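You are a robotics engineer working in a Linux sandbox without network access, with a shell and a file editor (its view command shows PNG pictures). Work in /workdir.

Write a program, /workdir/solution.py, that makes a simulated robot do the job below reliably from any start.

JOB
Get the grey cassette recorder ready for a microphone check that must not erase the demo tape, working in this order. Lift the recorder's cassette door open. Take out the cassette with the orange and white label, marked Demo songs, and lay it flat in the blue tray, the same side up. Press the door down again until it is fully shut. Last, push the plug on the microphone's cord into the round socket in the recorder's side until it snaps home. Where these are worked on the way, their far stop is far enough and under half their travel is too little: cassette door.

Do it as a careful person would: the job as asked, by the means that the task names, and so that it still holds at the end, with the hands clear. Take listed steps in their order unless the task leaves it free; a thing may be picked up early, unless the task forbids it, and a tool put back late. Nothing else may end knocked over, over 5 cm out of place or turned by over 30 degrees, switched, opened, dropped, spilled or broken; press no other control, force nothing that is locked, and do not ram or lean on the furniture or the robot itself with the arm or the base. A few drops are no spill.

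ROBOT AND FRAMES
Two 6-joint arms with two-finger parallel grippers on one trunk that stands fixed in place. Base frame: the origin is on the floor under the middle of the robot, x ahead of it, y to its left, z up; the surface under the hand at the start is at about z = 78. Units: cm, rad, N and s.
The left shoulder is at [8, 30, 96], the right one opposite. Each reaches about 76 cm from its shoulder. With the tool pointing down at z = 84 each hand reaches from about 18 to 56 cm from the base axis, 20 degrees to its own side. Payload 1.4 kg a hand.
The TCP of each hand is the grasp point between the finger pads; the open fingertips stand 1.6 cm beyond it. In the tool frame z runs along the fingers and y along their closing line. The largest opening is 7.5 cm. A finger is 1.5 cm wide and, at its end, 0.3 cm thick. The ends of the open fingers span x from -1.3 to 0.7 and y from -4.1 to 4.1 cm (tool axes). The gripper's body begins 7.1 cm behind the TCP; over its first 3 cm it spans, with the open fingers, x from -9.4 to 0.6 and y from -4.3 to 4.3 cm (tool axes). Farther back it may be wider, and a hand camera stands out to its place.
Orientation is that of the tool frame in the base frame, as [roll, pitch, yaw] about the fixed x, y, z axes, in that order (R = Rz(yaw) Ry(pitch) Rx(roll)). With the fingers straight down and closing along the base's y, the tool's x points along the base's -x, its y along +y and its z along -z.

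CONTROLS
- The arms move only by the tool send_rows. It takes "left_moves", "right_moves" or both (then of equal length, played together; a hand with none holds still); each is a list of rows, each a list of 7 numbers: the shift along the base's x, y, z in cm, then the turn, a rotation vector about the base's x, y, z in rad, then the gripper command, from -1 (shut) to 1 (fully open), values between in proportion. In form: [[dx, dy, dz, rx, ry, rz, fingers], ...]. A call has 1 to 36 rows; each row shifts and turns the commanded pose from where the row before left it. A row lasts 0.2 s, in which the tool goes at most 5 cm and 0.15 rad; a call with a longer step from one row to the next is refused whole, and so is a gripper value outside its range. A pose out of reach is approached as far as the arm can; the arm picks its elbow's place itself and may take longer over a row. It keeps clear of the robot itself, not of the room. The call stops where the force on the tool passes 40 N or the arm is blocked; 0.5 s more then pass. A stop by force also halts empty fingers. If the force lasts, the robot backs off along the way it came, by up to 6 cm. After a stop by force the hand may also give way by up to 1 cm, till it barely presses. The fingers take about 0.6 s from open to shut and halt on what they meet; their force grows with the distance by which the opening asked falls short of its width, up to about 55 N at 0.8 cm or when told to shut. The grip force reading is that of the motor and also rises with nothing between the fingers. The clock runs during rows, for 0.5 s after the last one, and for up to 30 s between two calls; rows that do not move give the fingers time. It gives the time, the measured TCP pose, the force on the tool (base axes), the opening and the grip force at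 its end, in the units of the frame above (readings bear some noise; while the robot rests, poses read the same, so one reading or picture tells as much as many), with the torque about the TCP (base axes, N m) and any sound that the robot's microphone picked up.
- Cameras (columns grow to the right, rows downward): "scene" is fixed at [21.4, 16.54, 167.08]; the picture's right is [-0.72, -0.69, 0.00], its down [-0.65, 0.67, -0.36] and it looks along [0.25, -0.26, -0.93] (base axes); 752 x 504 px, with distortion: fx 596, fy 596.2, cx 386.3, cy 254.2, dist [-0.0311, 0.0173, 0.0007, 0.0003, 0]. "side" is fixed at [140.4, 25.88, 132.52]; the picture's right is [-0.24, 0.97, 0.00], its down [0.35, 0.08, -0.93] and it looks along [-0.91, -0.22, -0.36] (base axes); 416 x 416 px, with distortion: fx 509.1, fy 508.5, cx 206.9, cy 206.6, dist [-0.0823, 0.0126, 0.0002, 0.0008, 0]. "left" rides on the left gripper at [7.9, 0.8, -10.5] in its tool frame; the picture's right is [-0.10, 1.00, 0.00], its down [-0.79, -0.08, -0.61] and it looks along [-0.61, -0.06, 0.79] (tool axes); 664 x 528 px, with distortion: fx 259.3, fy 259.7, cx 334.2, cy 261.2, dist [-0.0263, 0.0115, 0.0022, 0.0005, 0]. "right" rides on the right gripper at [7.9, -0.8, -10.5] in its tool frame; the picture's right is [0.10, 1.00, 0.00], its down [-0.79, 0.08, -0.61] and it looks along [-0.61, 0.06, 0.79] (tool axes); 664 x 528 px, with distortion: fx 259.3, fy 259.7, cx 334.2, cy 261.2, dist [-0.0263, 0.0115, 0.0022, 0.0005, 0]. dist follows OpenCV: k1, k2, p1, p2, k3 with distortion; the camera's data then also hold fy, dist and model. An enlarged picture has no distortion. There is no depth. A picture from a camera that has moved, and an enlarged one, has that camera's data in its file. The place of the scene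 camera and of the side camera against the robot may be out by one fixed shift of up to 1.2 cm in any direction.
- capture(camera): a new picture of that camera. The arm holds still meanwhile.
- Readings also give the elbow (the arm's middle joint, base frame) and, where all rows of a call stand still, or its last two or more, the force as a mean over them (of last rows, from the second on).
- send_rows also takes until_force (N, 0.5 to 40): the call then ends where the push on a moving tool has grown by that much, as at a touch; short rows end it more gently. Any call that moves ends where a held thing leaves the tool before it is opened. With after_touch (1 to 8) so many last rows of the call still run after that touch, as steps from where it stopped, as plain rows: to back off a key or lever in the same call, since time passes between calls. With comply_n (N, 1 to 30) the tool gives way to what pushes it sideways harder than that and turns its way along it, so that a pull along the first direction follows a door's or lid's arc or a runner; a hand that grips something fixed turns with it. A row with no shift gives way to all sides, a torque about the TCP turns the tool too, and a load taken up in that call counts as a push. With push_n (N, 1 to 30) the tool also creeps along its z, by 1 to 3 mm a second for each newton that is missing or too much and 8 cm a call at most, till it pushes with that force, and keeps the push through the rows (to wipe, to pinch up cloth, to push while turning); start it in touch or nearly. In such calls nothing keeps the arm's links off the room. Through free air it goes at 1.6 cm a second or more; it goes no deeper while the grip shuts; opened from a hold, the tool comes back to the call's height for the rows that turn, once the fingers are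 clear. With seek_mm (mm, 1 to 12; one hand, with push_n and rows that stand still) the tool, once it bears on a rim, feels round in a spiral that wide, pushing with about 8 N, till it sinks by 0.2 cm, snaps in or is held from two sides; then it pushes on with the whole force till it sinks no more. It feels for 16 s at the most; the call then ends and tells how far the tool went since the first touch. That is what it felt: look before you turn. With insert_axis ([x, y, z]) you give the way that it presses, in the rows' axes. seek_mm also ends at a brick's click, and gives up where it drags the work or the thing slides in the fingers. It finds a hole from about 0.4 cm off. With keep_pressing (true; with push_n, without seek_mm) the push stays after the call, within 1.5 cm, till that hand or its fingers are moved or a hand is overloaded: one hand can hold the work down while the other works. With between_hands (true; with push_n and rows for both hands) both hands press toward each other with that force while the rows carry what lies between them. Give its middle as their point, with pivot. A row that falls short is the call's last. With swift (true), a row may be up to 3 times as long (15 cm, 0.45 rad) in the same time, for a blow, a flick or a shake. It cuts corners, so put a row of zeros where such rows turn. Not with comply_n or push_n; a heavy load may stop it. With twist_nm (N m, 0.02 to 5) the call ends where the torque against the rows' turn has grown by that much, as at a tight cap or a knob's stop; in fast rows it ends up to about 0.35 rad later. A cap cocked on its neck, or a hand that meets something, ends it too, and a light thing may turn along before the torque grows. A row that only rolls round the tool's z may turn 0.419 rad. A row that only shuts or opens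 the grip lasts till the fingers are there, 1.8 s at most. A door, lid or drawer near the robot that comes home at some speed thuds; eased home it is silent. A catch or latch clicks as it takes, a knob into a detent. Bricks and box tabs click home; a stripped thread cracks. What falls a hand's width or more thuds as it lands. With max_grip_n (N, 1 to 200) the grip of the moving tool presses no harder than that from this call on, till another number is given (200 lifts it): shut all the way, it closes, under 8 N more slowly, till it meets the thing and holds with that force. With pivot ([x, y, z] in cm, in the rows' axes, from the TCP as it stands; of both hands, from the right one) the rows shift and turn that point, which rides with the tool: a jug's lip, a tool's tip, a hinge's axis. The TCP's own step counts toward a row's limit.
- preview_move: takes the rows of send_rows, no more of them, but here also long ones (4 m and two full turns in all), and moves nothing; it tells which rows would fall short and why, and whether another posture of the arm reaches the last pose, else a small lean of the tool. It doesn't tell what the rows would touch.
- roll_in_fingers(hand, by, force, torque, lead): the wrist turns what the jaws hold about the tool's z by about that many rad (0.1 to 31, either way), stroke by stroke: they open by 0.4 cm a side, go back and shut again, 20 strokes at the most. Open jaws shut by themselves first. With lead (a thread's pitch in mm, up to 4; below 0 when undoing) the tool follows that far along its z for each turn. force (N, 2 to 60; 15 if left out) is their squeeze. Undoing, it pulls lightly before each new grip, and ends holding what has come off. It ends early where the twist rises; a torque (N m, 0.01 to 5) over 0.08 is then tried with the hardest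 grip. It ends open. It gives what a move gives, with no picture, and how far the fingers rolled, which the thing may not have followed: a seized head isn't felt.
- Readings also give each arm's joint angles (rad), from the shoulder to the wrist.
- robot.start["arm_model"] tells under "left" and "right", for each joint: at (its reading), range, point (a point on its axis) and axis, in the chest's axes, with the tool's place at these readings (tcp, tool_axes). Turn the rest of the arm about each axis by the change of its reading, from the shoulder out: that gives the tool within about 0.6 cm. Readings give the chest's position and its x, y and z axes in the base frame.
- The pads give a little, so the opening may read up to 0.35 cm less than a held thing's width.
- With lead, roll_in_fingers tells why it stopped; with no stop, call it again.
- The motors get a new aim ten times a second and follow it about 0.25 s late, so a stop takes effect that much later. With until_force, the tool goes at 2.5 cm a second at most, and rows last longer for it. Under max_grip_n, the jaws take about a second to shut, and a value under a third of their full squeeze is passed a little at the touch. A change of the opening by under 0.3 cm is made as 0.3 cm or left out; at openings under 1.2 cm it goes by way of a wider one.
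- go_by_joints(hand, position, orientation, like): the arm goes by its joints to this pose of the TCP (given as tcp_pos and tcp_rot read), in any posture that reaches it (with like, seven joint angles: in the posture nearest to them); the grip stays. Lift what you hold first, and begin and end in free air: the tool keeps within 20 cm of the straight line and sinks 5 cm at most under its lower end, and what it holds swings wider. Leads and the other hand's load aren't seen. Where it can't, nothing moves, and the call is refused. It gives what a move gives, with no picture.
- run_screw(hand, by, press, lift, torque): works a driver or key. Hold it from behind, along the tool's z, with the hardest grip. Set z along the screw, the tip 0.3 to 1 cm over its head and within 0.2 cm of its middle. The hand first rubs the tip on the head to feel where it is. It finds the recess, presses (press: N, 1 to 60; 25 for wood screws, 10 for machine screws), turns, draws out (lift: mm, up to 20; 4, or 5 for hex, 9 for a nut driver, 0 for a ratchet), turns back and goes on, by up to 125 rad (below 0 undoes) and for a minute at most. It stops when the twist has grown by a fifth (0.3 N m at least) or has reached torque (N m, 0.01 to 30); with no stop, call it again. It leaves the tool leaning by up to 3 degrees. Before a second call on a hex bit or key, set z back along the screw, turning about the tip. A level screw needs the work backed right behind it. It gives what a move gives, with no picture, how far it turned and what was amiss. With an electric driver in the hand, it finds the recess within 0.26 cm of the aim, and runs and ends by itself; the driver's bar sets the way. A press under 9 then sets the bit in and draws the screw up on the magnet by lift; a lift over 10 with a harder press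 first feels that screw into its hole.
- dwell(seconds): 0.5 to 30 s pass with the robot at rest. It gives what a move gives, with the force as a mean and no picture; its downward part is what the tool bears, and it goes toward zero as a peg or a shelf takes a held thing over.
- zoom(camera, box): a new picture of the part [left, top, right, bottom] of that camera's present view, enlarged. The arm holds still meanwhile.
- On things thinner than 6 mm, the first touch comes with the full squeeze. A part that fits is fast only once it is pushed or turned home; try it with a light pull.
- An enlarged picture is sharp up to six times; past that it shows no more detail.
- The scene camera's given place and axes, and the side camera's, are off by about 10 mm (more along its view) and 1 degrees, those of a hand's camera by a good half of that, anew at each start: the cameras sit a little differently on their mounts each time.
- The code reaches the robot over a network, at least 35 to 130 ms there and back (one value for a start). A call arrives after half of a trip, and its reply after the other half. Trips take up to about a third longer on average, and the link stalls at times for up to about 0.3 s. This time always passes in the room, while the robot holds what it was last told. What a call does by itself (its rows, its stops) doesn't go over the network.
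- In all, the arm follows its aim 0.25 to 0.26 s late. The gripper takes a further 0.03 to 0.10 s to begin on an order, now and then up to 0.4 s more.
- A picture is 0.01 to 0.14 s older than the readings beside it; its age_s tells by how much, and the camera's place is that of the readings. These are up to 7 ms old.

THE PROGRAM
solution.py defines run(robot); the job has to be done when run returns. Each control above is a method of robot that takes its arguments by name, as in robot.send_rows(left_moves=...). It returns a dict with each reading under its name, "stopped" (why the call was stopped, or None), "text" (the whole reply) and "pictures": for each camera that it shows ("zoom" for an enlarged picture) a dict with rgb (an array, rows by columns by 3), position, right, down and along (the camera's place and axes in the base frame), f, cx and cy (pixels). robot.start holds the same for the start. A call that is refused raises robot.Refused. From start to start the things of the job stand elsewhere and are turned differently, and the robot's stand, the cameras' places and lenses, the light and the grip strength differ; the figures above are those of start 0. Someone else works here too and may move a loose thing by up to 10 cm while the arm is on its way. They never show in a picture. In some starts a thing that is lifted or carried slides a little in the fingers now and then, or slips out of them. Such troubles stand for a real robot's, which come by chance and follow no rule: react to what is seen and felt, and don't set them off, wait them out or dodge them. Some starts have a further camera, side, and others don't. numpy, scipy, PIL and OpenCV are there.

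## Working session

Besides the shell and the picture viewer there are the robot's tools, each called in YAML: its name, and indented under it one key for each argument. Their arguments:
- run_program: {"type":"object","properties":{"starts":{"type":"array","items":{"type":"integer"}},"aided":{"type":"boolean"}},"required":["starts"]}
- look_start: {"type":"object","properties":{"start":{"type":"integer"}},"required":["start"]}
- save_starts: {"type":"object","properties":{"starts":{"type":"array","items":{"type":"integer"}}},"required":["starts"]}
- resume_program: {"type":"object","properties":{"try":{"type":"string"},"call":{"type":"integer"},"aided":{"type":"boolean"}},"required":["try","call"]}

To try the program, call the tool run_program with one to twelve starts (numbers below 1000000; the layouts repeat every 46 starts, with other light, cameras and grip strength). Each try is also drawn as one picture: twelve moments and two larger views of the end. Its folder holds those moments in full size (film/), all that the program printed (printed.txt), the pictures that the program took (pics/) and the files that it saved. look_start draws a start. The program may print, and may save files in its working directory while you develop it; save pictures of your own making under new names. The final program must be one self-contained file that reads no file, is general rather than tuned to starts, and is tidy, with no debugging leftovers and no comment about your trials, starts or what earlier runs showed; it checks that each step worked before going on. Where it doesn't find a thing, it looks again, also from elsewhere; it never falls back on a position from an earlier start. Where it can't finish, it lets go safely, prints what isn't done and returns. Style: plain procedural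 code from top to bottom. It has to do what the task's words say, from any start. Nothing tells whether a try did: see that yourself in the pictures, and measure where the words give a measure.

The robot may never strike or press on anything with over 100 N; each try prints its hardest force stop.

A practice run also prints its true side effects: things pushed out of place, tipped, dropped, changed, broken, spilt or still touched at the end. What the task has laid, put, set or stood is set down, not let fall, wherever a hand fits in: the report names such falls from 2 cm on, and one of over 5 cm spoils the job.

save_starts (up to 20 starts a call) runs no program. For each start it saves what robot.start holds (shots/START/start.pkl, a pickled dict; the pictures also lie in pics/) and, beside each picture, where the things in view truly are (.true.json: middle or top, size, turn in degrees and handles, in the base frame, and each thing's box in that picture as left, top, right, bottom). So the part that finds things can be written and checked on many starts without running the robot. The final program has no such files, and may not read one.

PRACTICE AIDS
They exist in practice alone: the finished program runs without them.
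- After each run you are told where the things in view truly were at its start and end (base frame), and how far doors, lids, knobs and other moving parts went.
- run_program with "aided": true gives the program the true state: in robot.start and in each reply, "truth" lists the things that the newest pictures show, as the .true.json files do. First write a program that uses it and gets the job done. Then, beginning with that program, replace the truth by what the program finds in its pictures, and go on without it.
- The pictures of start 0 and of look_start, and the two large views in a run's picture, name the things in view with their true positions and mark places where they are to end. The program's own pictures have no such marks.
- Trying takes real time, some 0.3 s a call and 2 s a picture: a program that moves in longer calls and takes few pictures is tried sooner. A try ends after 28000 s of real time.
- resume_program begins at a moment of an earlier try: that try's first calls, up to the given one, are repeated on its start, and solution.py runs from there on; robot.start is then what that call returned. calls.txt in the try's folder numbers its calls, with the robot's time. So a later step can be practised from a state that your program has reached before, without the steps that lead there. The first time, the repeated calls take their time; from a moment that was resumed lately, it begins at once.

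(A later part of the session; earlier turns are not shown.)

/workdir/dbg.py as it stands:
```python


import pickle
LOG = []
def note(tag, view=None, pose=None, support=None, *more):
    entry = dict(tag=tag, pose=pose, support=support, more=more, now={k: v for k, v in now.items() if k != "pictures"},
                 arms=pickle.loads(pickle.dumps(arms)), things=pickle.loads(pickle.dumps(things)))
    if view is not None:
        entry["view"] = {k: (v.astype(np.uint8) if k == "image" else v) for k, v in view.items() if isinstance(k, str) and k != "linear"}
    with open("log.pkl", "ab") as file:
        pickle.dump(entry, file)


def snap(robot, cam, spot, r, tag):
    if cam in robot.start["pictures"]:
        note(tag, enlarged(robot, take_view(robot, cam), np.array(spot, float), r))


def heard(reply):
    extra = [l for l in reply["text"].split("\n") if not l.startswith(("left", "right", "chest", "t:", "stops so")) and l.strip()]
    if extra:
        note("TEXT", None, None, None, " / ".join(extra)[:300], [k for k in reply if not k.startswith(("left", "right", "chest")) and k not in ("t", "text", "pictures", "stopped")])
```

```bash
cd /workdir && python3 lg.py 015_start13 89:122 -f | sed -E 's/ r:[0-9.]+\[[^]]*\]//' | cut -c1-200; python3 lg.py 015_start13 27 28 53 54
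```

```text
89 t330.7 TEXT  heard: click ['heard'] l:0.29[-3.2, 2.6, 1.4] 
90 t336.9 glide  [-0.37  0.19 -0.83] [0.8 1.4 0. ] 1.40 l:0.29[-0.4, 0.4, 4.6] 
91 t340.4 look left [53.64 10.26 77.9 ] y0.4 0.65 [ 0.08 -0.41  0.08] [-0.4 -0.5 -0.3] l:7.45[-6.3, 2.8, -1.3] 
92 t344.4 angle  1.22 0 [122  74  68  79  61  52  48  48  49  43  66  27  50] l:7.45[-5.2, -1.7, -1.7] 
93 t344.4 door left [53.88  9.7  78.  ] y0.2 l:7.45[-5.2, -1.7, -1.7] 
94 t344.4 door scene [53.88  9.7  78.  ] y0.2 l:7.45[-5.2, -1.7, -1.7] 
95 t344.4 STEP plug the microphone in   l:7.45[-5.2, -1.7, -1.7] 
96 t344.4 plug scene [37.08  9.76 78.6 ] y-9.6 0.61 l:7.45[-5.2, -1.7, -1.7] 
97 t349.0 look left [53.97 10.06 78.17] y0.6 0.72 [ 0.08 -0.15  0.08] [-0.3  0.8 -0.5] l:7.45[2.0, -0.2, 1.3] 
98 t349.0 plug left [37.33  9.68 78.6 ] y-9.4 0.72 l:7.45[2.0, -0.2, 1.3] 
99 t351.8 plug near left [37.35  9.7  78.6 ] y-9.4 0.62 [-0.03 -0.02  0.  ] [ 0.  0. -0.] l:3.76[1.9, 0.0, 1.2] 
100 t358.7 glide  [-0.04 -0.01  0.11] [-0.   0.1  0. ] 0 l:3.76[1.7, -1.4, 0.7] 
101 t365.4 socket left [53.91  9.58 78.19] y0.2 0.38 [ 0.04 -0.12  0.19] [-0. -0. -0.] l:1.06[-0.8, -0.3, 2.0] 
102 t367.5 look left [53.79  9.32 78.05] y-0.7 0.67 [ 0.05  0.12 -0.2 ] [ 0.2 -0.5  0.9] l:1.06[0.7, 0.5, -3.2] 
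103 t371.4 socket left [53.92  9.97 78.09] y0.2 0.43 [0.05 0.27 0.09] [-0. -0. -0.] l:1.06[1.5, -1.9, -0.1] 
104 t371.4 pin left [39.79  6.7  80.22] y1.0 0.34 [ 0.02 -0.    0.01] [ 0.  -1.8  0. ] l:1.06[1.5, -1.9, -0.1] 
105 t377.3 glide  [-0.18 -0.08 -0.04] [-0.  -0.2 -0.1] 0 l:1.06[-3.7, 0.2, 0.7] 
106 t395.6 TEXT  the left tool went since the first touch: [0.28, 0.21, -0.07] ['the left tool went since the first touch'] l:1.06[-4.5, -0.7, 2.7] 
107 t395.6 seek  [ 1.11  0.   -1.  ] [3.  5.4 0.5] l:1.06[-4.5, -0.7, 2.7] 
108 t405.0 TEXT  the left tool went since the first touch: [7.39, -0.26, -0.03] ['the left tool went since the first touch'] l:1.06[-5.4, -1.5, 0.0] 
109 t405.0 seek  [ 8.61 -0.26 -1.05] [4.2 0.8 3.7] l:1.06[-5.4, -1.5, 0.0] 
110 t450.2 glide  [-0.04  0.01 -0.08] [ 0.1  0.2 -0.1] 0.09 l:1.06[3.2, -0.2, -1.9] 
111 t451.1 look left [53.9  10.17 79.07] y0.9 0.33 [-0.03 -0.44 -1.06] [ 1.4  0.3 -0.8] l:1.06[5.2, -0.7, -3.5] 
112 t454.5 socket left [53.86  9.21 77.75] y0.2 0.19 [-0.01 -0.49 -0.26] [ 0.  0. -0.] l:1.06[-0.1, -0.4, 2.4] 
113 t456.6 look left [54.77  7.28 79.75] y-1.9 0.38 [-0.71  1.57 -1.37] [2.3 1.4 2.1] l:1.06[1.5, 0.1, -5.3] 
114 t460.0 socket left [53.86  8.98 77.87] y0.2 0.24 [-0.01 -0.72 -0.13] [-0. -0. -0.] l:1.06[-3.2, -0.7, 3.0] 
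115 t470.1 glide  [0.05 0.01 0.11] [-0.1 -0.2 -0.1] 0 l:1.06[1.6, -2.5, 0.5] 
116 t478.4 recorder scene [61.61 10.99 78.17] y8.1 0.71 l:3.96[-0.3, -1.6, -0.2] 
117 t478.4 STEP plug the microphone in   l:3.96[-0.3, -1.6, -0.2] 
118 t478.4 plug scene [36.84  9.91 78.6 ] y-2.6 0.66 l:3.96[-0.3, -1.6, -0.2] 
119 t486.6 look left [61.66 11.34 77.95] y9.1 0.67 [0.06 0.09 0.32] [-0.1  0.6 -1. ] l:7.45[0.3, 0.0, 2.5] 
120 t486.6 plug left [37.19  9.83 78.6 ] y-2.2 0.66 l:7.45[0.3, 0.0, 2.5] 
121 t490.0 plug near left [37.23  9.81 78.6 ] y-2.1 0.59 [-0.04  0.02  0.  ] [ 0.   0.  -0.1] l:3.76[0.6, -1.1, 0.2] 
```

View /workdir/v/d.png

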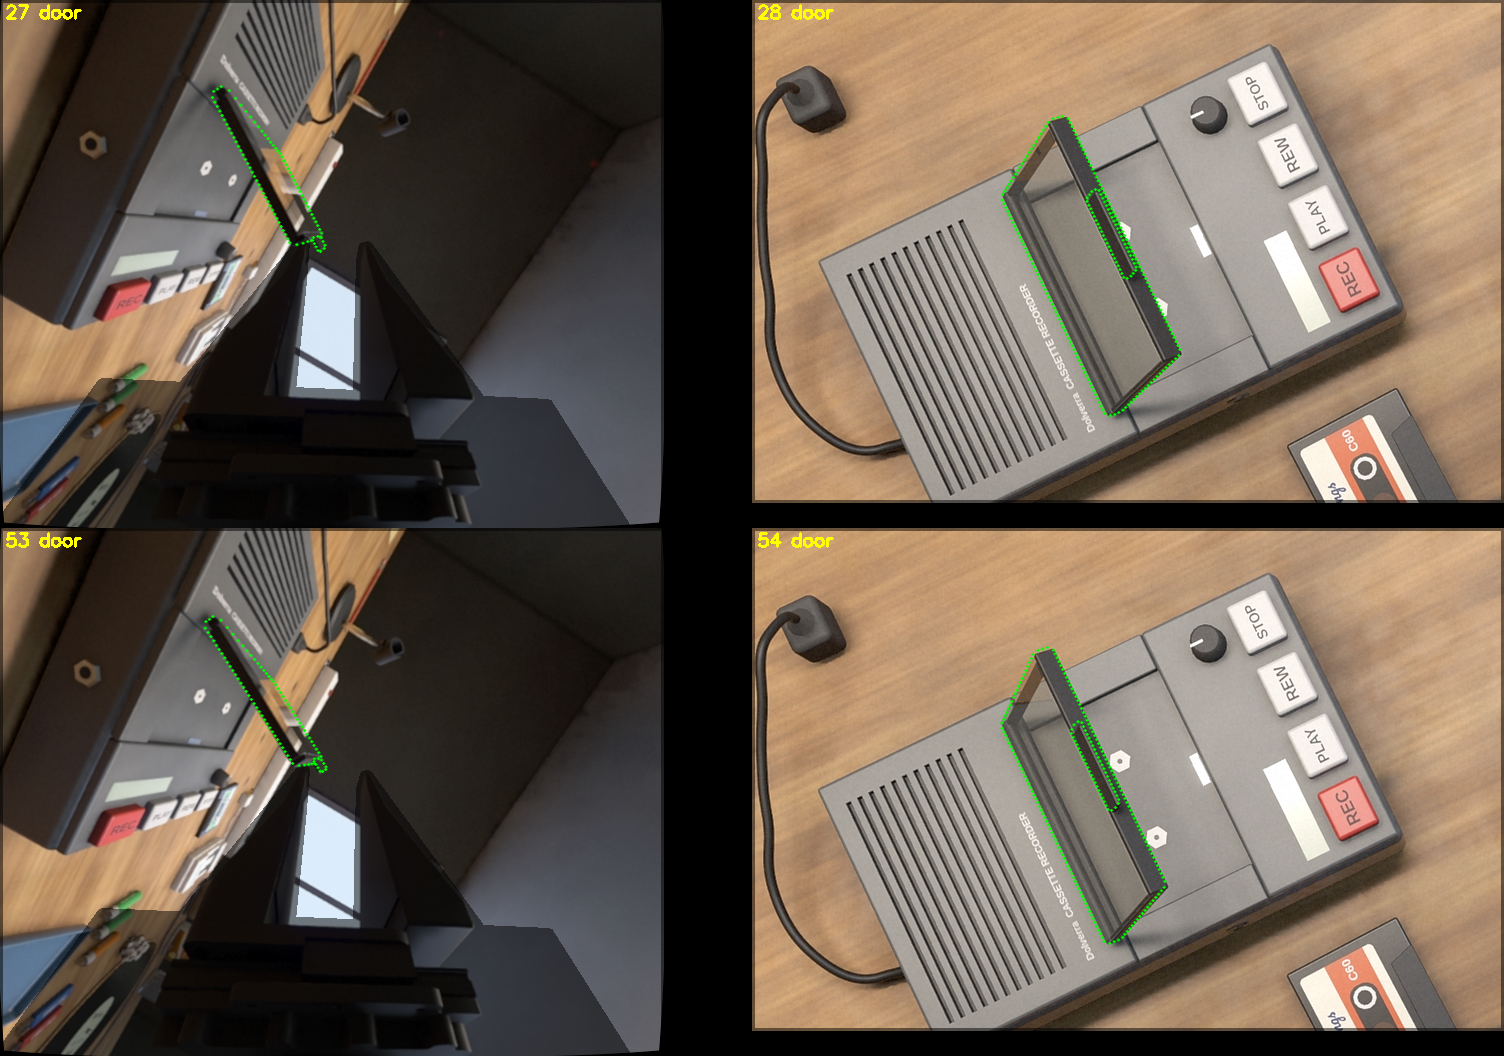

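```bash
cd /workdir; ls; wc -l p*.py dbg.py; cat p0_head.py; cat p2_motion.py
```

```text
ba.py
bf.py
build.sh
crop.py
dbg.py
dev.py
dump.py
e1.py
e2.py
e3.py
e4.py
e5.py
e6.py
e7.py
e_base.py
kin.py
lg.py
mkres.py
mkset.py
mont.py
ortho.py
p0_head.py
p1_vision.py
p2_motion.py
p3_look.py
p4_job.py
pics
rc.pkl
runs
set.pkl
shots
solution.py
start0
summ.py
t1.py
t10.py
t10b.py
t11.py
t12.py
t13.py
t14.py
t2.py
t3.py
t4.py
t5.py
t6.py
t7.py
t8.py
t9.py
v
   72 p0_head.py
  406 p1_vision.py
  163 p2_motion.py
  166 p3_look.py
  422 p4_job.py
   22 dbg.py
 1251 total
"""Ready the cassette recorder for a microphone check: open its door, lay the demo
cassette in the blue tray, shut the door and plug the microphone in.

A cassette that lies on the shut door is first set aside on the desk, since it would
fall off as the door rises. Things are found by fitting outline models to the pictures,
and the same fits tell where each hand truly is. Lengths are in cm, angles in rad.
"""
from itertools import product

import cv2
import numpy as np
from numpy import radians
from numpy.linalg import inv, norm
from scipy.spatial.transform import Rotation

DESK = 78.0
SHOULDERS = {"left": np.array([6.0, 30.0, 96.0]), "right": np.array([6.0, -30.0, 96.0])}
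WORK_AREA = np.array([50.0, 0.0, DESK])     # the middle of what the two arms reach
OPENING = 7.5
TIP = (0.65, 0.0, 1.45)     # midway between the fingertips' corners on the camera's side (tool frame)

# Tints: how a part's colour differs from what surrounds it, as weights on red, green and blue.
LIGHT, DARK = (0.33, 0.33, 0.33), (-0.33, -0.33, -0.33)
RED, NOT_WOOD, BLUISH = (1.0, -1.0, 0.0), (-0.8, 0.0, 0.4), (-0.25, 0.0, 0.65)

# Models are lists of rounded boxes: middle, half size of the core, rounding radius, tint.
# A box without a tint only hides what lies behind it.
# The recorder's frame lies on the desk under its middle, with the socket towards -x.
RECORDER = [((0, 0, 2.2), (6.98, 11.9, 1.9), 0.5, NOT_WOOD),
            ((0, 0, 0.25), (9, 14, 0.3), 0, None),
            ((0, 0, 4.7), (7.14, 12.12, 0.2), 0.1, None),
            ((0, 0, 5.0), (7.22, 12.2, 0), 0, BLUISH),
            ((-4.0, -8.25, 5.02), (2.5, 0.6, 0), 0, LIGHT),
            ((-5.1, -10.54, 5.28), (1.1, 0.92, 0.27), 0.12, RED)]
RECORDER += [((x, -10.54, 5.28), (1.1, 0.92, 0.27), 0.12, LIGHT) for x in (-1.7, 1.7, 5.1)]
RECORDER += [((0, y, 5.0), (6.0, 0.14, 0), 0, DARK) for y in (5.1, 8.1, 11.1)]
DOOR = [((0, -1.75, 5.48), (5.87, 4.28, 0.34), 0.1, DARK),
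        ((0, -6.64, 5.87), (1.98, 0.52, 0.13), 0, DARK)]
HINGE, KNOB, SOCKET = (0, 2.4, 5.6), (5.2, -8.0, 6.2), (-7.68, -3.0, 2.4)
CASSETTE = [((0, 0, 0), (4.86, 3.06, 0.33), 0.12, DARK),
            ((0, 0.655, 0.46), (4.4, 2.065, 0), 0, LIGHT),
            ((0, 0.185, 0.46), (4.4, 1.095, 0), 0, RED)]
TRAY = [((0, 0, 0.7), (6.3, 4.05, 0.5), 0.2, NOT_WOOD)]

# The plug is a row of rods along x, pin ahead: from, to, radius, tint, ends that show.
PLUG = [(-1.8, 1.8, 0.6, DARK, (-1, 1)), (1.8, 4.3, 0.27, NOT_WOOD, (1,)), (-2.6, -1.8, 0.33, DARK, ())]
PIN = [(3.0, 4.3, 0.29, BLUISH, (1,))]

# One finger's outline as its camera sees it (tool frame, y from the pad), and points for each stretch.
FINGER = [(-3.15, 0.0, -2.02), (-1.65, -0.06, -0.09), (-0.41, -0.06, 1.31), (0.59, -0.04, 1.35),
          (0.72, 0.2, 1.25), (0.77, 0.65, -1.49), (0.85, 1.52, -3.81)]
FINGER_POINTS = (8, 8, 8, 4, 14, 10)

# The hand's outermost points (tool frame), each with the room that it needs.
HAND_POINTS = [((8.7, 0, -12.7), 2.2)]
HAND_POINTS += [((x, y, z), room) for x, z, room in ((-9.4, -7.1, 1.0), (0.6, -7.1, 1.0), (-3.2, -2.0, 0.4))
                for y in (-4.3, 4.3)]

# The share of a thing's outline that a picture must show for the thing to count as seen.
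SURE = {"recorder": 0.45, "cassette": 0.5, "tray": 0.45, "plug": 0.5}

UP, DOWN = np.array([0, 0, 1.0]), np.array([0, 0, -1.0])
LEANS = (0.0, -0.08, 0.08, -0.16, 0.16)     # sideways leans that gain reach when the cassette is set down

now = {}        # the latest readings
arms = {}       # for each hand: the corrections to its readings and its camera, its grip, whether it is out
things = {}     # each thing's last seen pose, the door's angle and the scene camera's correction


class Unfinished(Exception):
    """The job can't be carried on."""



# ---------------------------------------------------------------- the arms

def tool_pose(spot, heading, tilt, roll=0.0, point=TIP):
    """The tool's pose with its point on the spot, its fingers leaning by tilt towards heading."""
    pose = frame(spot, Rotation.from_euler("ZYZ", [heading, np.pi - tilt, roll]).as_rotvec())
    return pose @ frame(-np.asarray(point, float))


def raised(pose, height):
    return frame((0, 0, height)) @ pose


def above(hand, pose, height):
    """The pose raised, and drawn back a little so that it stays in reach."""
    inward = (SHOULDERS[hand] - pose[:3, 3]) * [1, 1, 0]
    return frame(height * (UP + inward / norm(inward) * np.interp(norm(inward), (40, 55), (0, 0.35)))) @ pose


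def reach_margin(hand, pose):
    """How far the arm stays from its limits at this pose, in cm of stretch or tenths of a rad."""
    wrist = apply(pose, (-4.4, 0, -16.63)) - SHOULDERS[hand]
    axes = frame(rotvec=(0, 0, -np.arctan2(wrist[1], wrist[0])))[:3, :3] @ pose[:3, :3]
    pitch, side, roll = Rotation.from_matrix(axes[:, [2, 1, 0]] * [1, 1, -1]).as_euler("YZX")
    out, up = norm(wrist[:2]) - 2 - 7.4 * np.cos(pitch), wrist[2] + 7.4 * np.sin(pitch)
    upper, fore = 26.4, 25.2
    bend = np.arccos(np.clip((out ** 2 + up ** 2 - upper ** 2 - fore ** 2) / (2 * upper * fore), -1, 1))
    lean = np.arctan2(out, up) - np.arctan2(fore * np.sin(bend), upper + fore * np.cos(bend))
    nod = pitch - lean - bend + 1.33
    joints = 1.53 - abs(nod), 1.53 - abs(side), 2.05 - abs(roll), 2.8 - bend
    return min(upper + fore - np.hypot(out, up), 10 * min(joints))


def margin(hand, pose):
    """The arm's reach margin at a true pose and just above it; none if the hand would touch anything."""
    boxes = [((0, 0, 0), (99, 99, 1.4)), ((0, 0, 3), (7.5, 12.5, 3))]
    boxes += [((0, 3, 10), (6, 2, 5.5))] * (not door_is_shut())
    points, rooms = zip(*HAND_POINTS)
    points = apply(inv(things["recorder"]) @ pose, points)
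    if any((norm((np.abs(points - middle) - half).clip(0), axis=1) < rooms).any() for middle, half in boxes):
        return -np.inf
    read = pose.copy()
    read[:3, 3] -= arms[hand]["shift"]
    read[:3, :3] = arms[hand]["turn"].T @ pose[:3, :3]
    return min(reach_margin(hand, read), reach_margin(hand, raised(read, 2.5)))


def read_pose(hand):
    return frame(now[hand + "_tcp_pos"], Rotation.from_euler("xyz", now[hand + "_tcp_rot"]).as_rotvec())


def hand_pose(hand):
    """Where the tool truly is: its reading, corrected by what its camera last saw."""
    pose = read_pose(hand)
    pose[:3, 3] += arms[hand]["shift"]
    pose[:3, :3] = arms[hand]["turn"] @ pose[:3, :3]
    return pose


def correct_hand(hand, view, change):
    """Take in that a hand and its view truly lie displaced by change."""
    true, read = change @ hand_pose(hand), read_pose(hand)
    arms[hand].update(shift=true[:3, 3] - read[:3, 3], turn=true[:3, :3] @ read[:3, :3].T)
    view["pose"] = change @ view["pose"]


def gap(start, end):
    """The shift and the turn that lead from one pose to another."""
    return np.r_[end[:3, 3] - start[:3, 3], Rotation.from_matrix(end[:3, :3] @ start[:3, :3].T).as_rotvec()]


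def play(robot, hand, steps, **options):
    rows = [[*map(float, step), arms[hand]["grip"]] for step in steps]
    for first in range(0, len(rows), 36):
        reply = robot.send_rows(**{hand + "_moves": rows[first:first + 36]}, **options)
        now.clear()
        now.update(reply)
        heard(reply)
        if now["stopped"]:
            break


def shift(robot, hand, way, pace=3.0):
    """One straight move by a shift and a turn, at pace cm a row."""
    way = np.r_[way, np.zeros(6 - len(way))]
    count = int(max(norm(way[:3]) / pace, norm(way[3:]) / 0.12)) + 1
    play(robot, hand, [way / count] * count)


def move(robot, hand, target, within=0.8, pace=3.0):
    """Go straight to a pose and make up for the joints' lag. Tells whether the tool got there."""
    shift(robot, hand, gap(hand_pose(hand), target), pace)
    aim = hand_pose(hand)[:3, 3]
    for _ in range(7):
        rest = gap(hand_pose(hand), target)
        if now["stopped"] or norm(rest[:3]) < within and norm(rest[3:]) < 0.02 + within / 20:
            return not now["stopped"]
        unanswered = aim - hand_pose(hand)[:3, 3]
        if norm(unanswered) > 1.6:
            shift(robot, hand, -unanswered)
            break
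        step = rest * min(1, 0.8 / norm(rest[:3])) * [1, 1, 1, 0.5, 0.5, 0.5]
        aim += step[:3]
        shift(robot, hand, step, pace)
    note("MISS", None, None, None, hand, gap(hand_pose(hand), target))
    return False


def glide(robot, hand, target, way, push=0.5):
    """Creep along a direction up to a pose, steering onto the line through it. Gives up when
    the tool stalls while the command runs on by push. Returns the distance that is left."""
    rest = gap(hand_pose(hand), target)
    left, unanswered = rest[:3] @ way, -1.0     # the joints' friction swallows about 1 cm at first
    while left > 0.04 and unanswered < push:
        advance, before = min(0.3, left + 0.05), left
        aside = (0.6 * (rest[:3] - left * way)).clip(-0.4, 0.4)
        play(robot, hand, [np.r_[advance * way + aside, 0.4 * rest[3:].clip(-0.05, 0.05)]])
        rest = gap(hand_pose(hand), target)
        left = rest[:3] @ way
        unanswered = 0 if before - left > 0.4 * advance else unanswered + advance - (before - left)
        if now["stopped"]:
            break
    note("glide", None, None, None, rest, unanswered)
    return left


def travel(robot, hand, target, height=13.0, within=0.8):
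    """Go to a pose with the fingertips at least height above the desk on the way."""
    here = hand_pose(hand)
    stops = [above(hand, pose, DESK + height - apply(pose, TIP)[2]) for pose in (here, target)
             if apply(pose, TIP)[2] < DESK + height - 1 and norm(gap(here, target)[:2]) > 4]
    for stop in stops:
        move(robot, hand, stop, 1.5)
        if now["stopped"]:
            return False
    return move(robot, hand, target, within)


def go_home(robot, hands=tuple(SHOULDERS)):
    for hand in hands:
        if arms[hand]["out"]:
            home = tool_pose((34, 1.13 * SHOULDERS[hand][1], DESK + 14), 0, radians(10))
            travel(robot, hand, home, within=2.0)
            arms[hand]["out"] = False


def reach_out(robot, hand, target, width):
    """Bring a hand, opened to width, to a pose; the other hand makes way."""
    go_home(robot, [other for other in arms if other != hand])
    arms[hand].update(out=True, grip=2 * width / OPENING - 1)
    travel(robot, hand, target)


def set_grip(robot, hand, width, force=200):
    arms[hand]["grip"] = float(np.clip(2 * width / OPENING - 1, -1, 1))
    play(robot, hand, np.zeros((5, 6)), max_grip_n=force)


def rise(robot, hand, height):
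    start = hand_pose(hand)
    shift(robot, hand, 2.5 * UP, pace=0.5)
    move(robot, hand, above(hand, start, height), 0.7, pace=1.5)
```

```bash
cd /workdir; cat p4_job.py; cat dbg.py; cat build.sh
```

```text
# ---------------------------------------------------------------- the cassette

def holds(hand, cassette, backs, leans=(0.0,)):
    """The ways in which a hand can hold the cassette by its long sides at this pose, back from
    its middle: each with its awkwardness, the fingers' tilt, back, and the tool's pose on the cassette."""
    found = []
    for end, back, lean, tilt in product((0, np.pi), backs, leans, radians(np.arange(15, 66, 5))):
        grip = frame(rotvec=(0, 0, end)) @ frame((0, 0, 3.2 * abs(lean)), (lean, 0, 0))
        grip = grip @ tool_pose((-back, 0, -0.3), 0, tilt)
        knob = apply(inv(cassette @ grip) @ things["recorder"], KNOB)
        spare = margin(hand, cassette @ grip)
        if spare > 0.8 and (abs(abs(knob[1]) - 3.7) > 1.5 or np.hypot(knob[0], knob[2] - 1) > 2.2):
            found.append((tilt + 0.05 * back + 3 * abs(lean) + 0.15 * max(4 - spare, 0), tilt, back, grip))
    return found


def release_hold(options, tilt):
    """The best hold for setting down a cassette that was gripped at tilt, with its awkwardness.
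    The two tilts may differ, as the cassette pivots in the fingers when it lands."""
    return min(((cost + 1.5 * abs(other - tilt), grip) for cost, other, _, grip in options
                if -0.45 < other - tilt < 0.2), key=lambda option: option[0], default=(np.inf, None))


def plan_pick(source, target):
    """The easiest pick from which the cassette can be set down at the target: awkwardness, hand and hold."""
    best = np.inf, None, None
    for hand, back in product(arms, (2.0, 3.3)):
        picks = holds(hand, source, [back])
        releases = holds(hand, target, [back], LEANS) if picks else []
        for cost, tilt, _, grip in picks:
            best = min(best, (cost + release_hold(releases, tilt)[0], hand, grip), key=lambda plan: plan[0])
    return best


def holding(hand, width):
    return abs(now[hand + "_width"] - width) < 0.35


def hover_pose(hand, pose):
    """Far enough above a pose for the camera to see the recorder well."""
    return above(hand, pose, max(DESK + 10 - apply(pose, TIP)[2], 7))


def pick_cassette(robot, hand, grip):
    """Close the fingers on the cassette. Tells whether they hold it."""
    reach_out(robot, hand, hover_pose(hand, things["cassette"] @ grip), OPENING)
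    if not sight(robot, hand, "cassette") or lies_in_well() and door_is_shut():
        return False
    pose = things["cassette"] @ grip
    if margin(hand, pose) < 0:
        return False
    move(robot, hand, raised(pose, 2.5), 0.4)
    if home_in(robot, hand, "cassette") and glide(robot, hand, pose, DOWN) < 0.35:
        set_grip(robot, hand, 0, 25)
        if holding(hand, 6.3):
            return True
        set_grip(robot, hand, OPENING)
    del things["cassette"]
    rise(robot, hand, 5)
    return False


def check_hold(view, hand, grip):
    """The tool's pose on the held cassette as the view shows it; the cassette is then hidden in that view."""
    pose = hand_pose(hand) @ inv(grip)
    pivot = pose @ frame(grip[:3, 3])
    seen, support = fit(view, CASSETTE, pose, pivot, (0.4, 0.08, 0.15, 0.015, 0.1, 0.015), search=1000)
    note("cassette held", view, seen, support, gap(np.eye(4), inv(pose) @ seen))
    pose = seen if support > 0.4 else pose
    hide(view, apply(pose, list(product((-5.1, 5.1), (-3.3, 3.3), (-0.5, 0.5)))))
    return inv(pose) @ hand_pose(hand)


def landing(hand, grip, target):
    """The tool's pose to set the cassette, held so, down at the target, or None."""
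    back = -apply(grip, TIP)[0] * np.sign(grip[0, 2])
    release = release_hold(holds(hand, target, [back], LEANS), np.arccos(-grip[2, 2]))[1]
    return None if release is None else target @ release


def set_down(robot, hand, pose, width):
    """Lower what the hand holds until it rests near the pose, and let go. Keeps hold if it lands too high."""
    landed = glide(robot, hand, raised(pose, -0.4), DOWN) < 1.0
    if landed:
        shift(robot, hand, 0.4 * UP)
        set_grip(robot, hand, width)
    rise(robot, hand, 3)
    return landed


def in_tray():
    """The pose of a cassette that lies in the middle of the tray."""
    return things["tray"] @ frame((0, 0, 0.7))


def carry_cassette(robot, target, to_tray):
    """One attempt to bring the cassette to the target pose. If it can't go there, it is put back."""
    _, hand, grip = plan_pick(things["cassette"], target)
    note("plan", None, None, None, hand, None if grip is None else np.degrees(np.arccos(-grip[2, 2])))
    if hand is None:
        return turn_cassette(robot, target)
    if not pick_cassette(robot, hand, grip):
        return
    source, start = things.pop("cassette"), hand_pose(hand)
    rise(robot, hand, 3)
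    height = 8.5 if crosses_recorder(source, target) else 5.0
    pose = landing(hand, grip, target)
    for _ in range(3):
        if pose is None or not holding(hand, 6.3):
            break
        travel(robot, hand, above(hand, pose, 6), height)
        if not holding(hand, 6.3):
            break
        view = take_view(robot, hand)
        grip = check_hold(view, hand, grip)
        if to_tray:
            if not recognise(robot, view, "tray"):
                break
            moved, target = norm(gap(target, in_tray())[:2]) > 3, in_tray()
            pose = landing(hand, grip, target)
            if moved or pose is None:
                continue
        move(robot, hand, raised(pose, 3.2), 0.4, pace=1.5)
        if not holding(hand, 6.3):
            break
        view = take_view(robot, hand)
        grip = check_hold(view, hand, grip)
        pose = landing(hand, grip, target)
        if pose is not None and (not to_tray or home_in(robot, hand, "tray", view)) and set_down(robot, hand, pose, 6.9):
            things["cassette"] = target
            break
    if arms[hand]["grip"] < 0 and holding(hand, 6.3):
        travel(robot, hand, raised(start, 2.5), height)
        glide(robot, hand, raised(start, -0.4), DOWN)
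        set_grip(robot, hand, OPENING)
    elif "cassette" in things:
        move(robot, hand, hover_pose(hand, pose))
        view = look(robot, hand)
        for name in ("cassette", "tray")[:1 + to_tray]:
            recognise(robot, view, name)


def crosses_recorder(source, target):
    """Whether the straight way between two poses comes near the recorder."""
    way = apply(inv(things["recorder"]), np.linspace(source[:3, 3], target[:3, 3], 20))
    return ((np.abs(way[:, 0]) < 12.5) & (np.abs(way[:, 1]) < 17)).any()


def plan_turn(start, target):
    """How to slide the cassette round so that it can be picked: the hand, its pose on the
    cassette, its opening and the cassette's pose afterwards. The fingertips press only where
    the cassette is borne from below."""
    line = np.linspace((-3.6, 0, 0.45), (3.6, 0, 0.45), 25)
    borne = line[surface_height(apply(start, line) - [0, 0.6, 0]) > start[2, 3] - 0.9]
    if len(borne) < 8:
        return None
    middle, spread = (borne[0] + borne[-1]) / 2, min(borne[-1, 0] - borne[0, 0], 6.5)
    pivot = apply(start, middle)
    if start[2, 3] > DESK + 6:
        goal_spot = apply(things["recorder"], (-2.0, -2.0, pivot[2] - DESK))
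    else:
        goal_spot = pivot + (4, 4, 0) * (WORK_AREA - (15, 0, 0) - pivot) / norm(WORK_AREA - (15, 0, 0) - pivot)
    best = np.inf, None
    for turn in radians([0, 25, -25, 40, -40, 55, -55]):
        goal = frame(goal_spot, (0, 0, turn)) @ frame(-pivot) @ start
        pick_cost = plan_pick(goal, target)[0] + 0.4 * abs(turn)
        for hand, heading, tilt in product(arms, radians([60, 75, 90, 105, 120]), radians(np.arange(20, 66, 9))):
            for grip in (tool_pose(middle, side * heading, tilt) for side in (1, -1) if pick_cost < best[0]):
                spare = min(margin(hand, start @ grip), margin(hand, goal @ grip))
                cost = pick_cost + 0.3 * tilt + 0.2 * abs(np.cos(heading)) + 0.1 * max(4 - spare, 0)
                if spare > 0.8 and cost < best[0]:
                    best = cost, (hand, grip, spread, goal)
    return best[1]


def turn_cassette(robot, target):
    """Press on the cassette with both fingertips and slide it round to where a hand can take it."""
    plan = plan_turn(things["cassette"], target)
    if plan is None:
        raise Unfinished("the cassette lies out of reach")
    hand, grip, spread, goal = plan
    note("turn", None, goal, None, hand, spread, np.degrees(np.arccos(-grip[2, 2])), things["cassette"])
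    reach_out(robot, hand, hover_pose(hand, things["cassette"] @ grip), OPENING)
    if not sight(robot, hand, "cassette"):
        return
    start = things.pop("cassette") @ grip
    arms[hand]["grip"] = 2 * spread / OPENING - 1
    move(robot, hand, raised(start, 1.5), 0.3)
    glide(robot, hand, raised(start, -0.6), DOWN)
    for _ in range(4):
        way = gap(hand_pose(hand), goal @ grip) * [1, 1, 0, 0, 0, 1] / (4 - _)
        play(robot, hand, [way / 4] * 4)
        note("turning", take_view(robot, hand), None, None, gap(hand_pose(hand), goal @ grip))
    rise(robot, hand, 6)


def lies_in_well():
    x, y, z = apply(inv(things["recorder"]), things["cassette"][:3, 3])
    return abs(x) < 2 and abs(y + 2) < 2 and z < 5.8


def lies_on_recorder():
    return things["cassette"][2, 3] > DESK + 3.5 and not lies_in_well()


def lies_in_tray():
    pose = inv(in_tray()) @ things["cassette"]
    note("in tray", None, None, None, gap(np.eye(4), pose))
    corners = apply(pose, list(product((-5, 5), (-3.2, 3.2), [0])))
    return (np.abs(corners) < (6.7, 4.4, 0.7)).all()


def parking_place(robot):
    go_home(robot)
    spots, room = free_spots(take_view(robot, "scene"))
    worth = np.minimum(room, 2.5) - 0.1 * norm(spots - things["recorder"][:3, 3] + [12, 6, 0], axis=1)
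    for spot in spots[np.argsort(-worth)]:
        place = frame(spot + [0, 0, 0.45])
        if all(release_hold(holds(hand, place, [2.0]), radians(60))[0] < np.inf for hand in arms):
            return place
    raise Unfinished("there is no free place on the desk for the cassette")


def clear_door(robot):
    place = parking_place(robot)
    locate(robot, "cassette")
    if lies_on_recorder():
        carry_cassette(robot, place, to_tray=False)
    return "cassette" in things and not lies_on_recorder()


def stow_cassette(robot):
    locate(robot, "tray")
    locate(robot, "cassette")
    if not lies_in_tray():
        carry_cassette(robot, in_tray(), to_tray=True)
    return "cassette" in things and "tray" in things and lies_in_tray()


# ---------------------------------------------------------------- the door

def lever_pose(angle, spot):
    """The right hand, rolled so that its lower finger lies flat, with that finger's corner at a spot of the door."""
    tilt = np.interp(angle, radians([8, 45]), radians([56, 75]))
    return tool_pose(apply(door_pose(angle), spot), yaw_of(things["recorder"]) + radians(26), tilt, radians(70),
                     np.add(TIP, (0, -1.5, 0)))


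def measure_door(robot, hand):
    """Take the door's angle from the hand's camera and, with the hand away, from above."""
    views = [look(robot, hand, 0.6)]
    go_home(robot)
    views.append(enlarged(robot, take_view(robot, "scene"), apply(things["recorder"], (0, -2, 8)), 12))
    things["door"] = find_door_angle(views)
    for view in views: note("door", view, door_pose(things["door"]))


def open_door(robot):
    """Slip a fingertip under the door's tab from the side, and lift the tab along its arc."""
    start = things["door"]
    beside = lambda height: lever_pose(start, (-3.0, -6.85, 5.38 + height))
    if min(reach_margin("right", lever_pose(angle, (-1, -6.55, 5.55))) for angle in (0, 1.0)) < 0:
        raise Unfinished("the door is out of reach")
    reach_out(robot, "right", above("right", beside(0), 6), 3.0)
    for height, doubt in ((1.5, 1.0), (1.2, 0.3)):
        if not look(robot, "right", doubt)["placed"] and doubt == 1:
            return False
        move(robot, "right", beside(height), 0.3)
    if glide(robot, "right", beside(0), -door_pose(start)[:3, 2]) > 0.25:
        rise(robot, "right", 5)
        return False
    under = lever_pose(start, (-1.3, -6.55, 5.42))
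    way = gap(beside(0), under)[:3]
    glide(robot, "right", under, way / norm(way))
    for angle in radians([5, 10, 17, 25, 35, 45, 55, 65, 75, 85, 95]):
        if angle > start and not now["stopped"]:
            move(robot, "right", lever_pose(angle, (-1.0, -6.55, 5.55)), 0.3, pace=1.0)
            things["door"] = angle
    shift(robot, "right", things["recorder"][:3, :3] @ (-6, -5, 0))
    measure_door(robot, "right")
    return things["door"] > radians(65)


def shut_door(robot):
    """Sweep the door down with the shut fingers of the left hand, and press it home."""
    spot, heading = np.array([-3.5, -4.2, 6.0]), yaw_of(things["recorder"]) - radians(35)
    for tilt in radians([45, 50, 55, 60, 65]):
        pushing = lambda angle: tool_pose(apply(door_pose(angle), spot), heading, tilt)
        if min(reach_margin("left", pushing(angle)) for angle in (0, 0.5, 1.0)) > 3:
            break
    behind = frame((0, 2, 0)) @ pushing(radians(100))
    reach_out(robot, "left", frame((-5, 3, 3)) @ behind, 0.3)
    if not look(robot, "left")["placed"]:
        return False
    move(robot, "left", behind)
    for angle in radians([90, 70, 50, 30, 14]):
        move(robot, "left", pushing(angle), 0.6, pace=1.0)
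    things["door"] = 0.0
    glide(robot, "left", raised(pushing(0), -1.0), DOWN, push=1.2)
    shift(robot, "left", 1.5 * UP)
    arms["left"]["grip"] = 1.0
    move(robot, "left", above("left", pushing(0), 8))
    measure_door(robot, "left")
    return door_is_shut()


# ---------------------------------------------------------------- the plug

def socket_pose(hand, grip, depth):
    """The tool's pose with the pin's tip this deep in the socket, rolled about the pin towards the shoulder."""
    roll = -0.5 * np.sign(SHOULDERS[hand][1])
    return things["recorder"] @ frame(SOCKET) @ frame((depth - 4.3, 0, 0), (roll, 0, 0)) @ grip


def aim_pin(robot, hand, grip):
    """Before the socket, see where the hole and the pin truly are. Returns the tool's pose on the plug, or None."""
    aside = frame((0, 0.35 * np.sign(SHOULDERS[hand][1]), 0))      # so that the hole shows between the fingers
    move(robot, hand, socket_pose(hand, grip, -2.2) @ aside, 0.25, pace=1.5)
    hole = things["recorder"] @ frame(SOCKET)
    view = enlarged(robot, take_view(robot, hand), hole[:3, 3], 3.0)
    seen, support = fit(view, socket_outline, things["recorder"], hole, (0.1, 0.35, 0.35, 0.02, 0, 0), search=1000)
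    note("socket", view, seen, support, gap(hole, seen @ frame(SOCKET)))
    if support < 0.4:
        return None
    correct_hand(hand, view, things["recorder"] @ inv(seen))
    plug = hand_pose(hand) @ inv(grip)
    seen, support = fit(view, pin_outline, plug, plug, (0.15, 0.05, 0.1, 0, 0.08, 0.03), search=1000)
    note("pin", view, seen, support, gap(np.eye(4), inv(plug) @ seen))
    return inv(seen) @ hand_pose(hand) if support > 0.25 else grip


def push_plug_home(robot, hand, grip):
    """Tells whether the plug snapped in; if not, it is drawn out again."""
    inward = things["recorder"][:3, 0]
    glide(robot, hand, socket_pose(hand, grip, -0.5), inward)
    for _ in range(2):
        if now["stopped"] or not holding(hand, 1.05):
            break
        play(robot, hand, np.zeros((10, 6)), push_n=24, seek_mm=4, insert_axis=[float(value) for value in inward])
        note("seek", None, None, None, gap(socket_pose(hand, grip, 2.5), hand_pose(hand)))
        if "snap" in str(now.get("heard")):
            return True
    glide(robot, hand, socket_pose(hand, grip, -1.5), -inward, push=4)
    return False


def plug_in(robot):
    locate(robot, "plug")
    choices = [(hand, tool_pose((-0.3, 0, -0.42), 0, radians(tilt))) for tilt in (35, 42, 25) for hand in arms]
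    spare = lambda hand, grip: min(margin(hand, things["plug"] @ grip), margin(hand, socket_pose(hand, grip, 2.5)), 4)
    hand, grip = max(choices, key=lambda choice: spare(*choice))
    if spare(hand, grip) < 0:
        raise Unfinished("the plug is out of reach")
    reach_out(robot, hand, hover_pose(hand, things["plug"] @ grip), OPENING)
    if not sight(robot, hand, "plug"):
        return False
    start = things["plug"] @ grip
    arms[hand]["grip"] = 0.0
    move(robot, hand, raised(start, 2.5), 0.4)
    found = home_in(robot, hand, "plug", enlarged(robot, take_view(robot, hand), apply(things["plug"], (1, 0, 0)), 4.5))
    del things["plug"]
    if found and glide(robot, hand, start, DOWN) < 0.3:
        set_grip(robot, hand, 0)
    rise(robot, hand, 2.5)
    for attempt in range(4):
        if not holding(hand, 1.05):
            break
        if attempt:
            move(robot, hand, raised(socket_pose(hand, grip, -3), 5))
            look(robot, hand, 0.6)
        aimed = aim_pin(robot, hand, grip)
        if aimed is not None and push_plug_home(robot, hand, aimed):
            shift(robot, hand, -1.0 * things["recorder"][:3, 0])
            set_grip(robot, hand, 3.0)
            rise(robot, hand, 7)
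            return is_plugged_in(robot, hand)
    if holding(hand, 1.05):
        move(robot, hand, raised(start, 2.0), 0.4, pace=1.5)
        glide(robot, hand, start, DOWN)
    set_grip(robot, hand, 4.0)
    rise(robot, hand, 6)
    return False


def is_plugged_in(robot, hand):
    set_grip(robot, hand, OPENING)
    home = things["recorder"] @ frame(SOCKET) @ frame((-1.8, 0, 0))
    view = enlarged(robot, look(robot, hand, 0.6), home[:3, 3], 4.5)
    seen, support = fit(view, plug_outline, home, home, (0.3, 0.2, 0.2, 0, 0.05, 0.05), search=400)
    note("plug home", view, seen, support, gap(home, seen))
    return True


# ---------------------------------------------------------------- the job

def run(robot):
    steps = [(clear_door, "clear the door"), (open_door, "open the door"),
             (stow_cassette, "lay the cassette in the tray"), (shut_door, "shut the door"),
             (plug_in, "plug the microphone in")]
    now.update(robot.start)
    things.clear()
    things.update({"scene camera": np.eye(4), "door": 0.0})
    for hand in SHOULDERS:
        arms[hand] = {"shift": np.zeros(3), "turn": np.eye(3), "mount": np.eye(4), "grip": 1.0, "out": False}
    try:
        for hand in arms:
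            calibrate_camera(robot, hand)
        survey_recorder(robot)
        while steps:
            for _ in range(7):
                note("STEP " + steps[0][1])
                if steps[0][0](robot):
                    break
                survey_recorder(robot)
            else:
                raise Unfinished("several attempts failed")
            del steps[0]
    except (Unfinished, robot.Refused) as trouble:
        print(f"Stopped: {trouble}. Not done: " + ", ".join(name for _, name in steps) + ".")
    go_home(robot)


import pickle
LOG = []
def note(tag, view=None, pose=None, support=None, *more):
    entry = dict(tag=tag, pose=pose, support=support, more=more, now={k: v for k, v in now.items() if k != "pictures"},
                 arms=pickle.loads(pickle.dumps(arms)), things=pickle.loads(pickle.dumps(things)))
    if view is not None:
        entry["view"] = {k: (v.astype(np.uint8) if k == "image" else v) for k, v in view.items() if isinstance(k, str) and k != "linear"}
    with open("log.pkl", "ab") as file:
        pickle.dump(entry, file)


def snap(robot, cam, spot, r, tag):
    if cam in robot.start["pictures"]:
        note(tag, enlarged(robot, take_view(robot, cam), np.array(spot, float), r))


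def heard(reply):
    extra = [l for l in reply["text"].split("\n") if not l.startswith(("left", "right", "chest", "t:", "stops so")) and l.strip()]
    if extra:
        note("TEXT", None, None, None, " / ".join(extra)[:300], [k for k in reply if not k.startswith(("left", "right", "chest")) and k not in ("t", "text", "pictures", "stopped")])
#!/bin/bash
cd /workdir; cat p0_head.py p1_vision.py p2_motion.py p3_look.py p4_job.py dbg.py "$@" > solution.py; python3 -m pyflakes solution.py 2>/dev/null; python3 -c "import ast;ast.parse(open('solution.py').read())"
```

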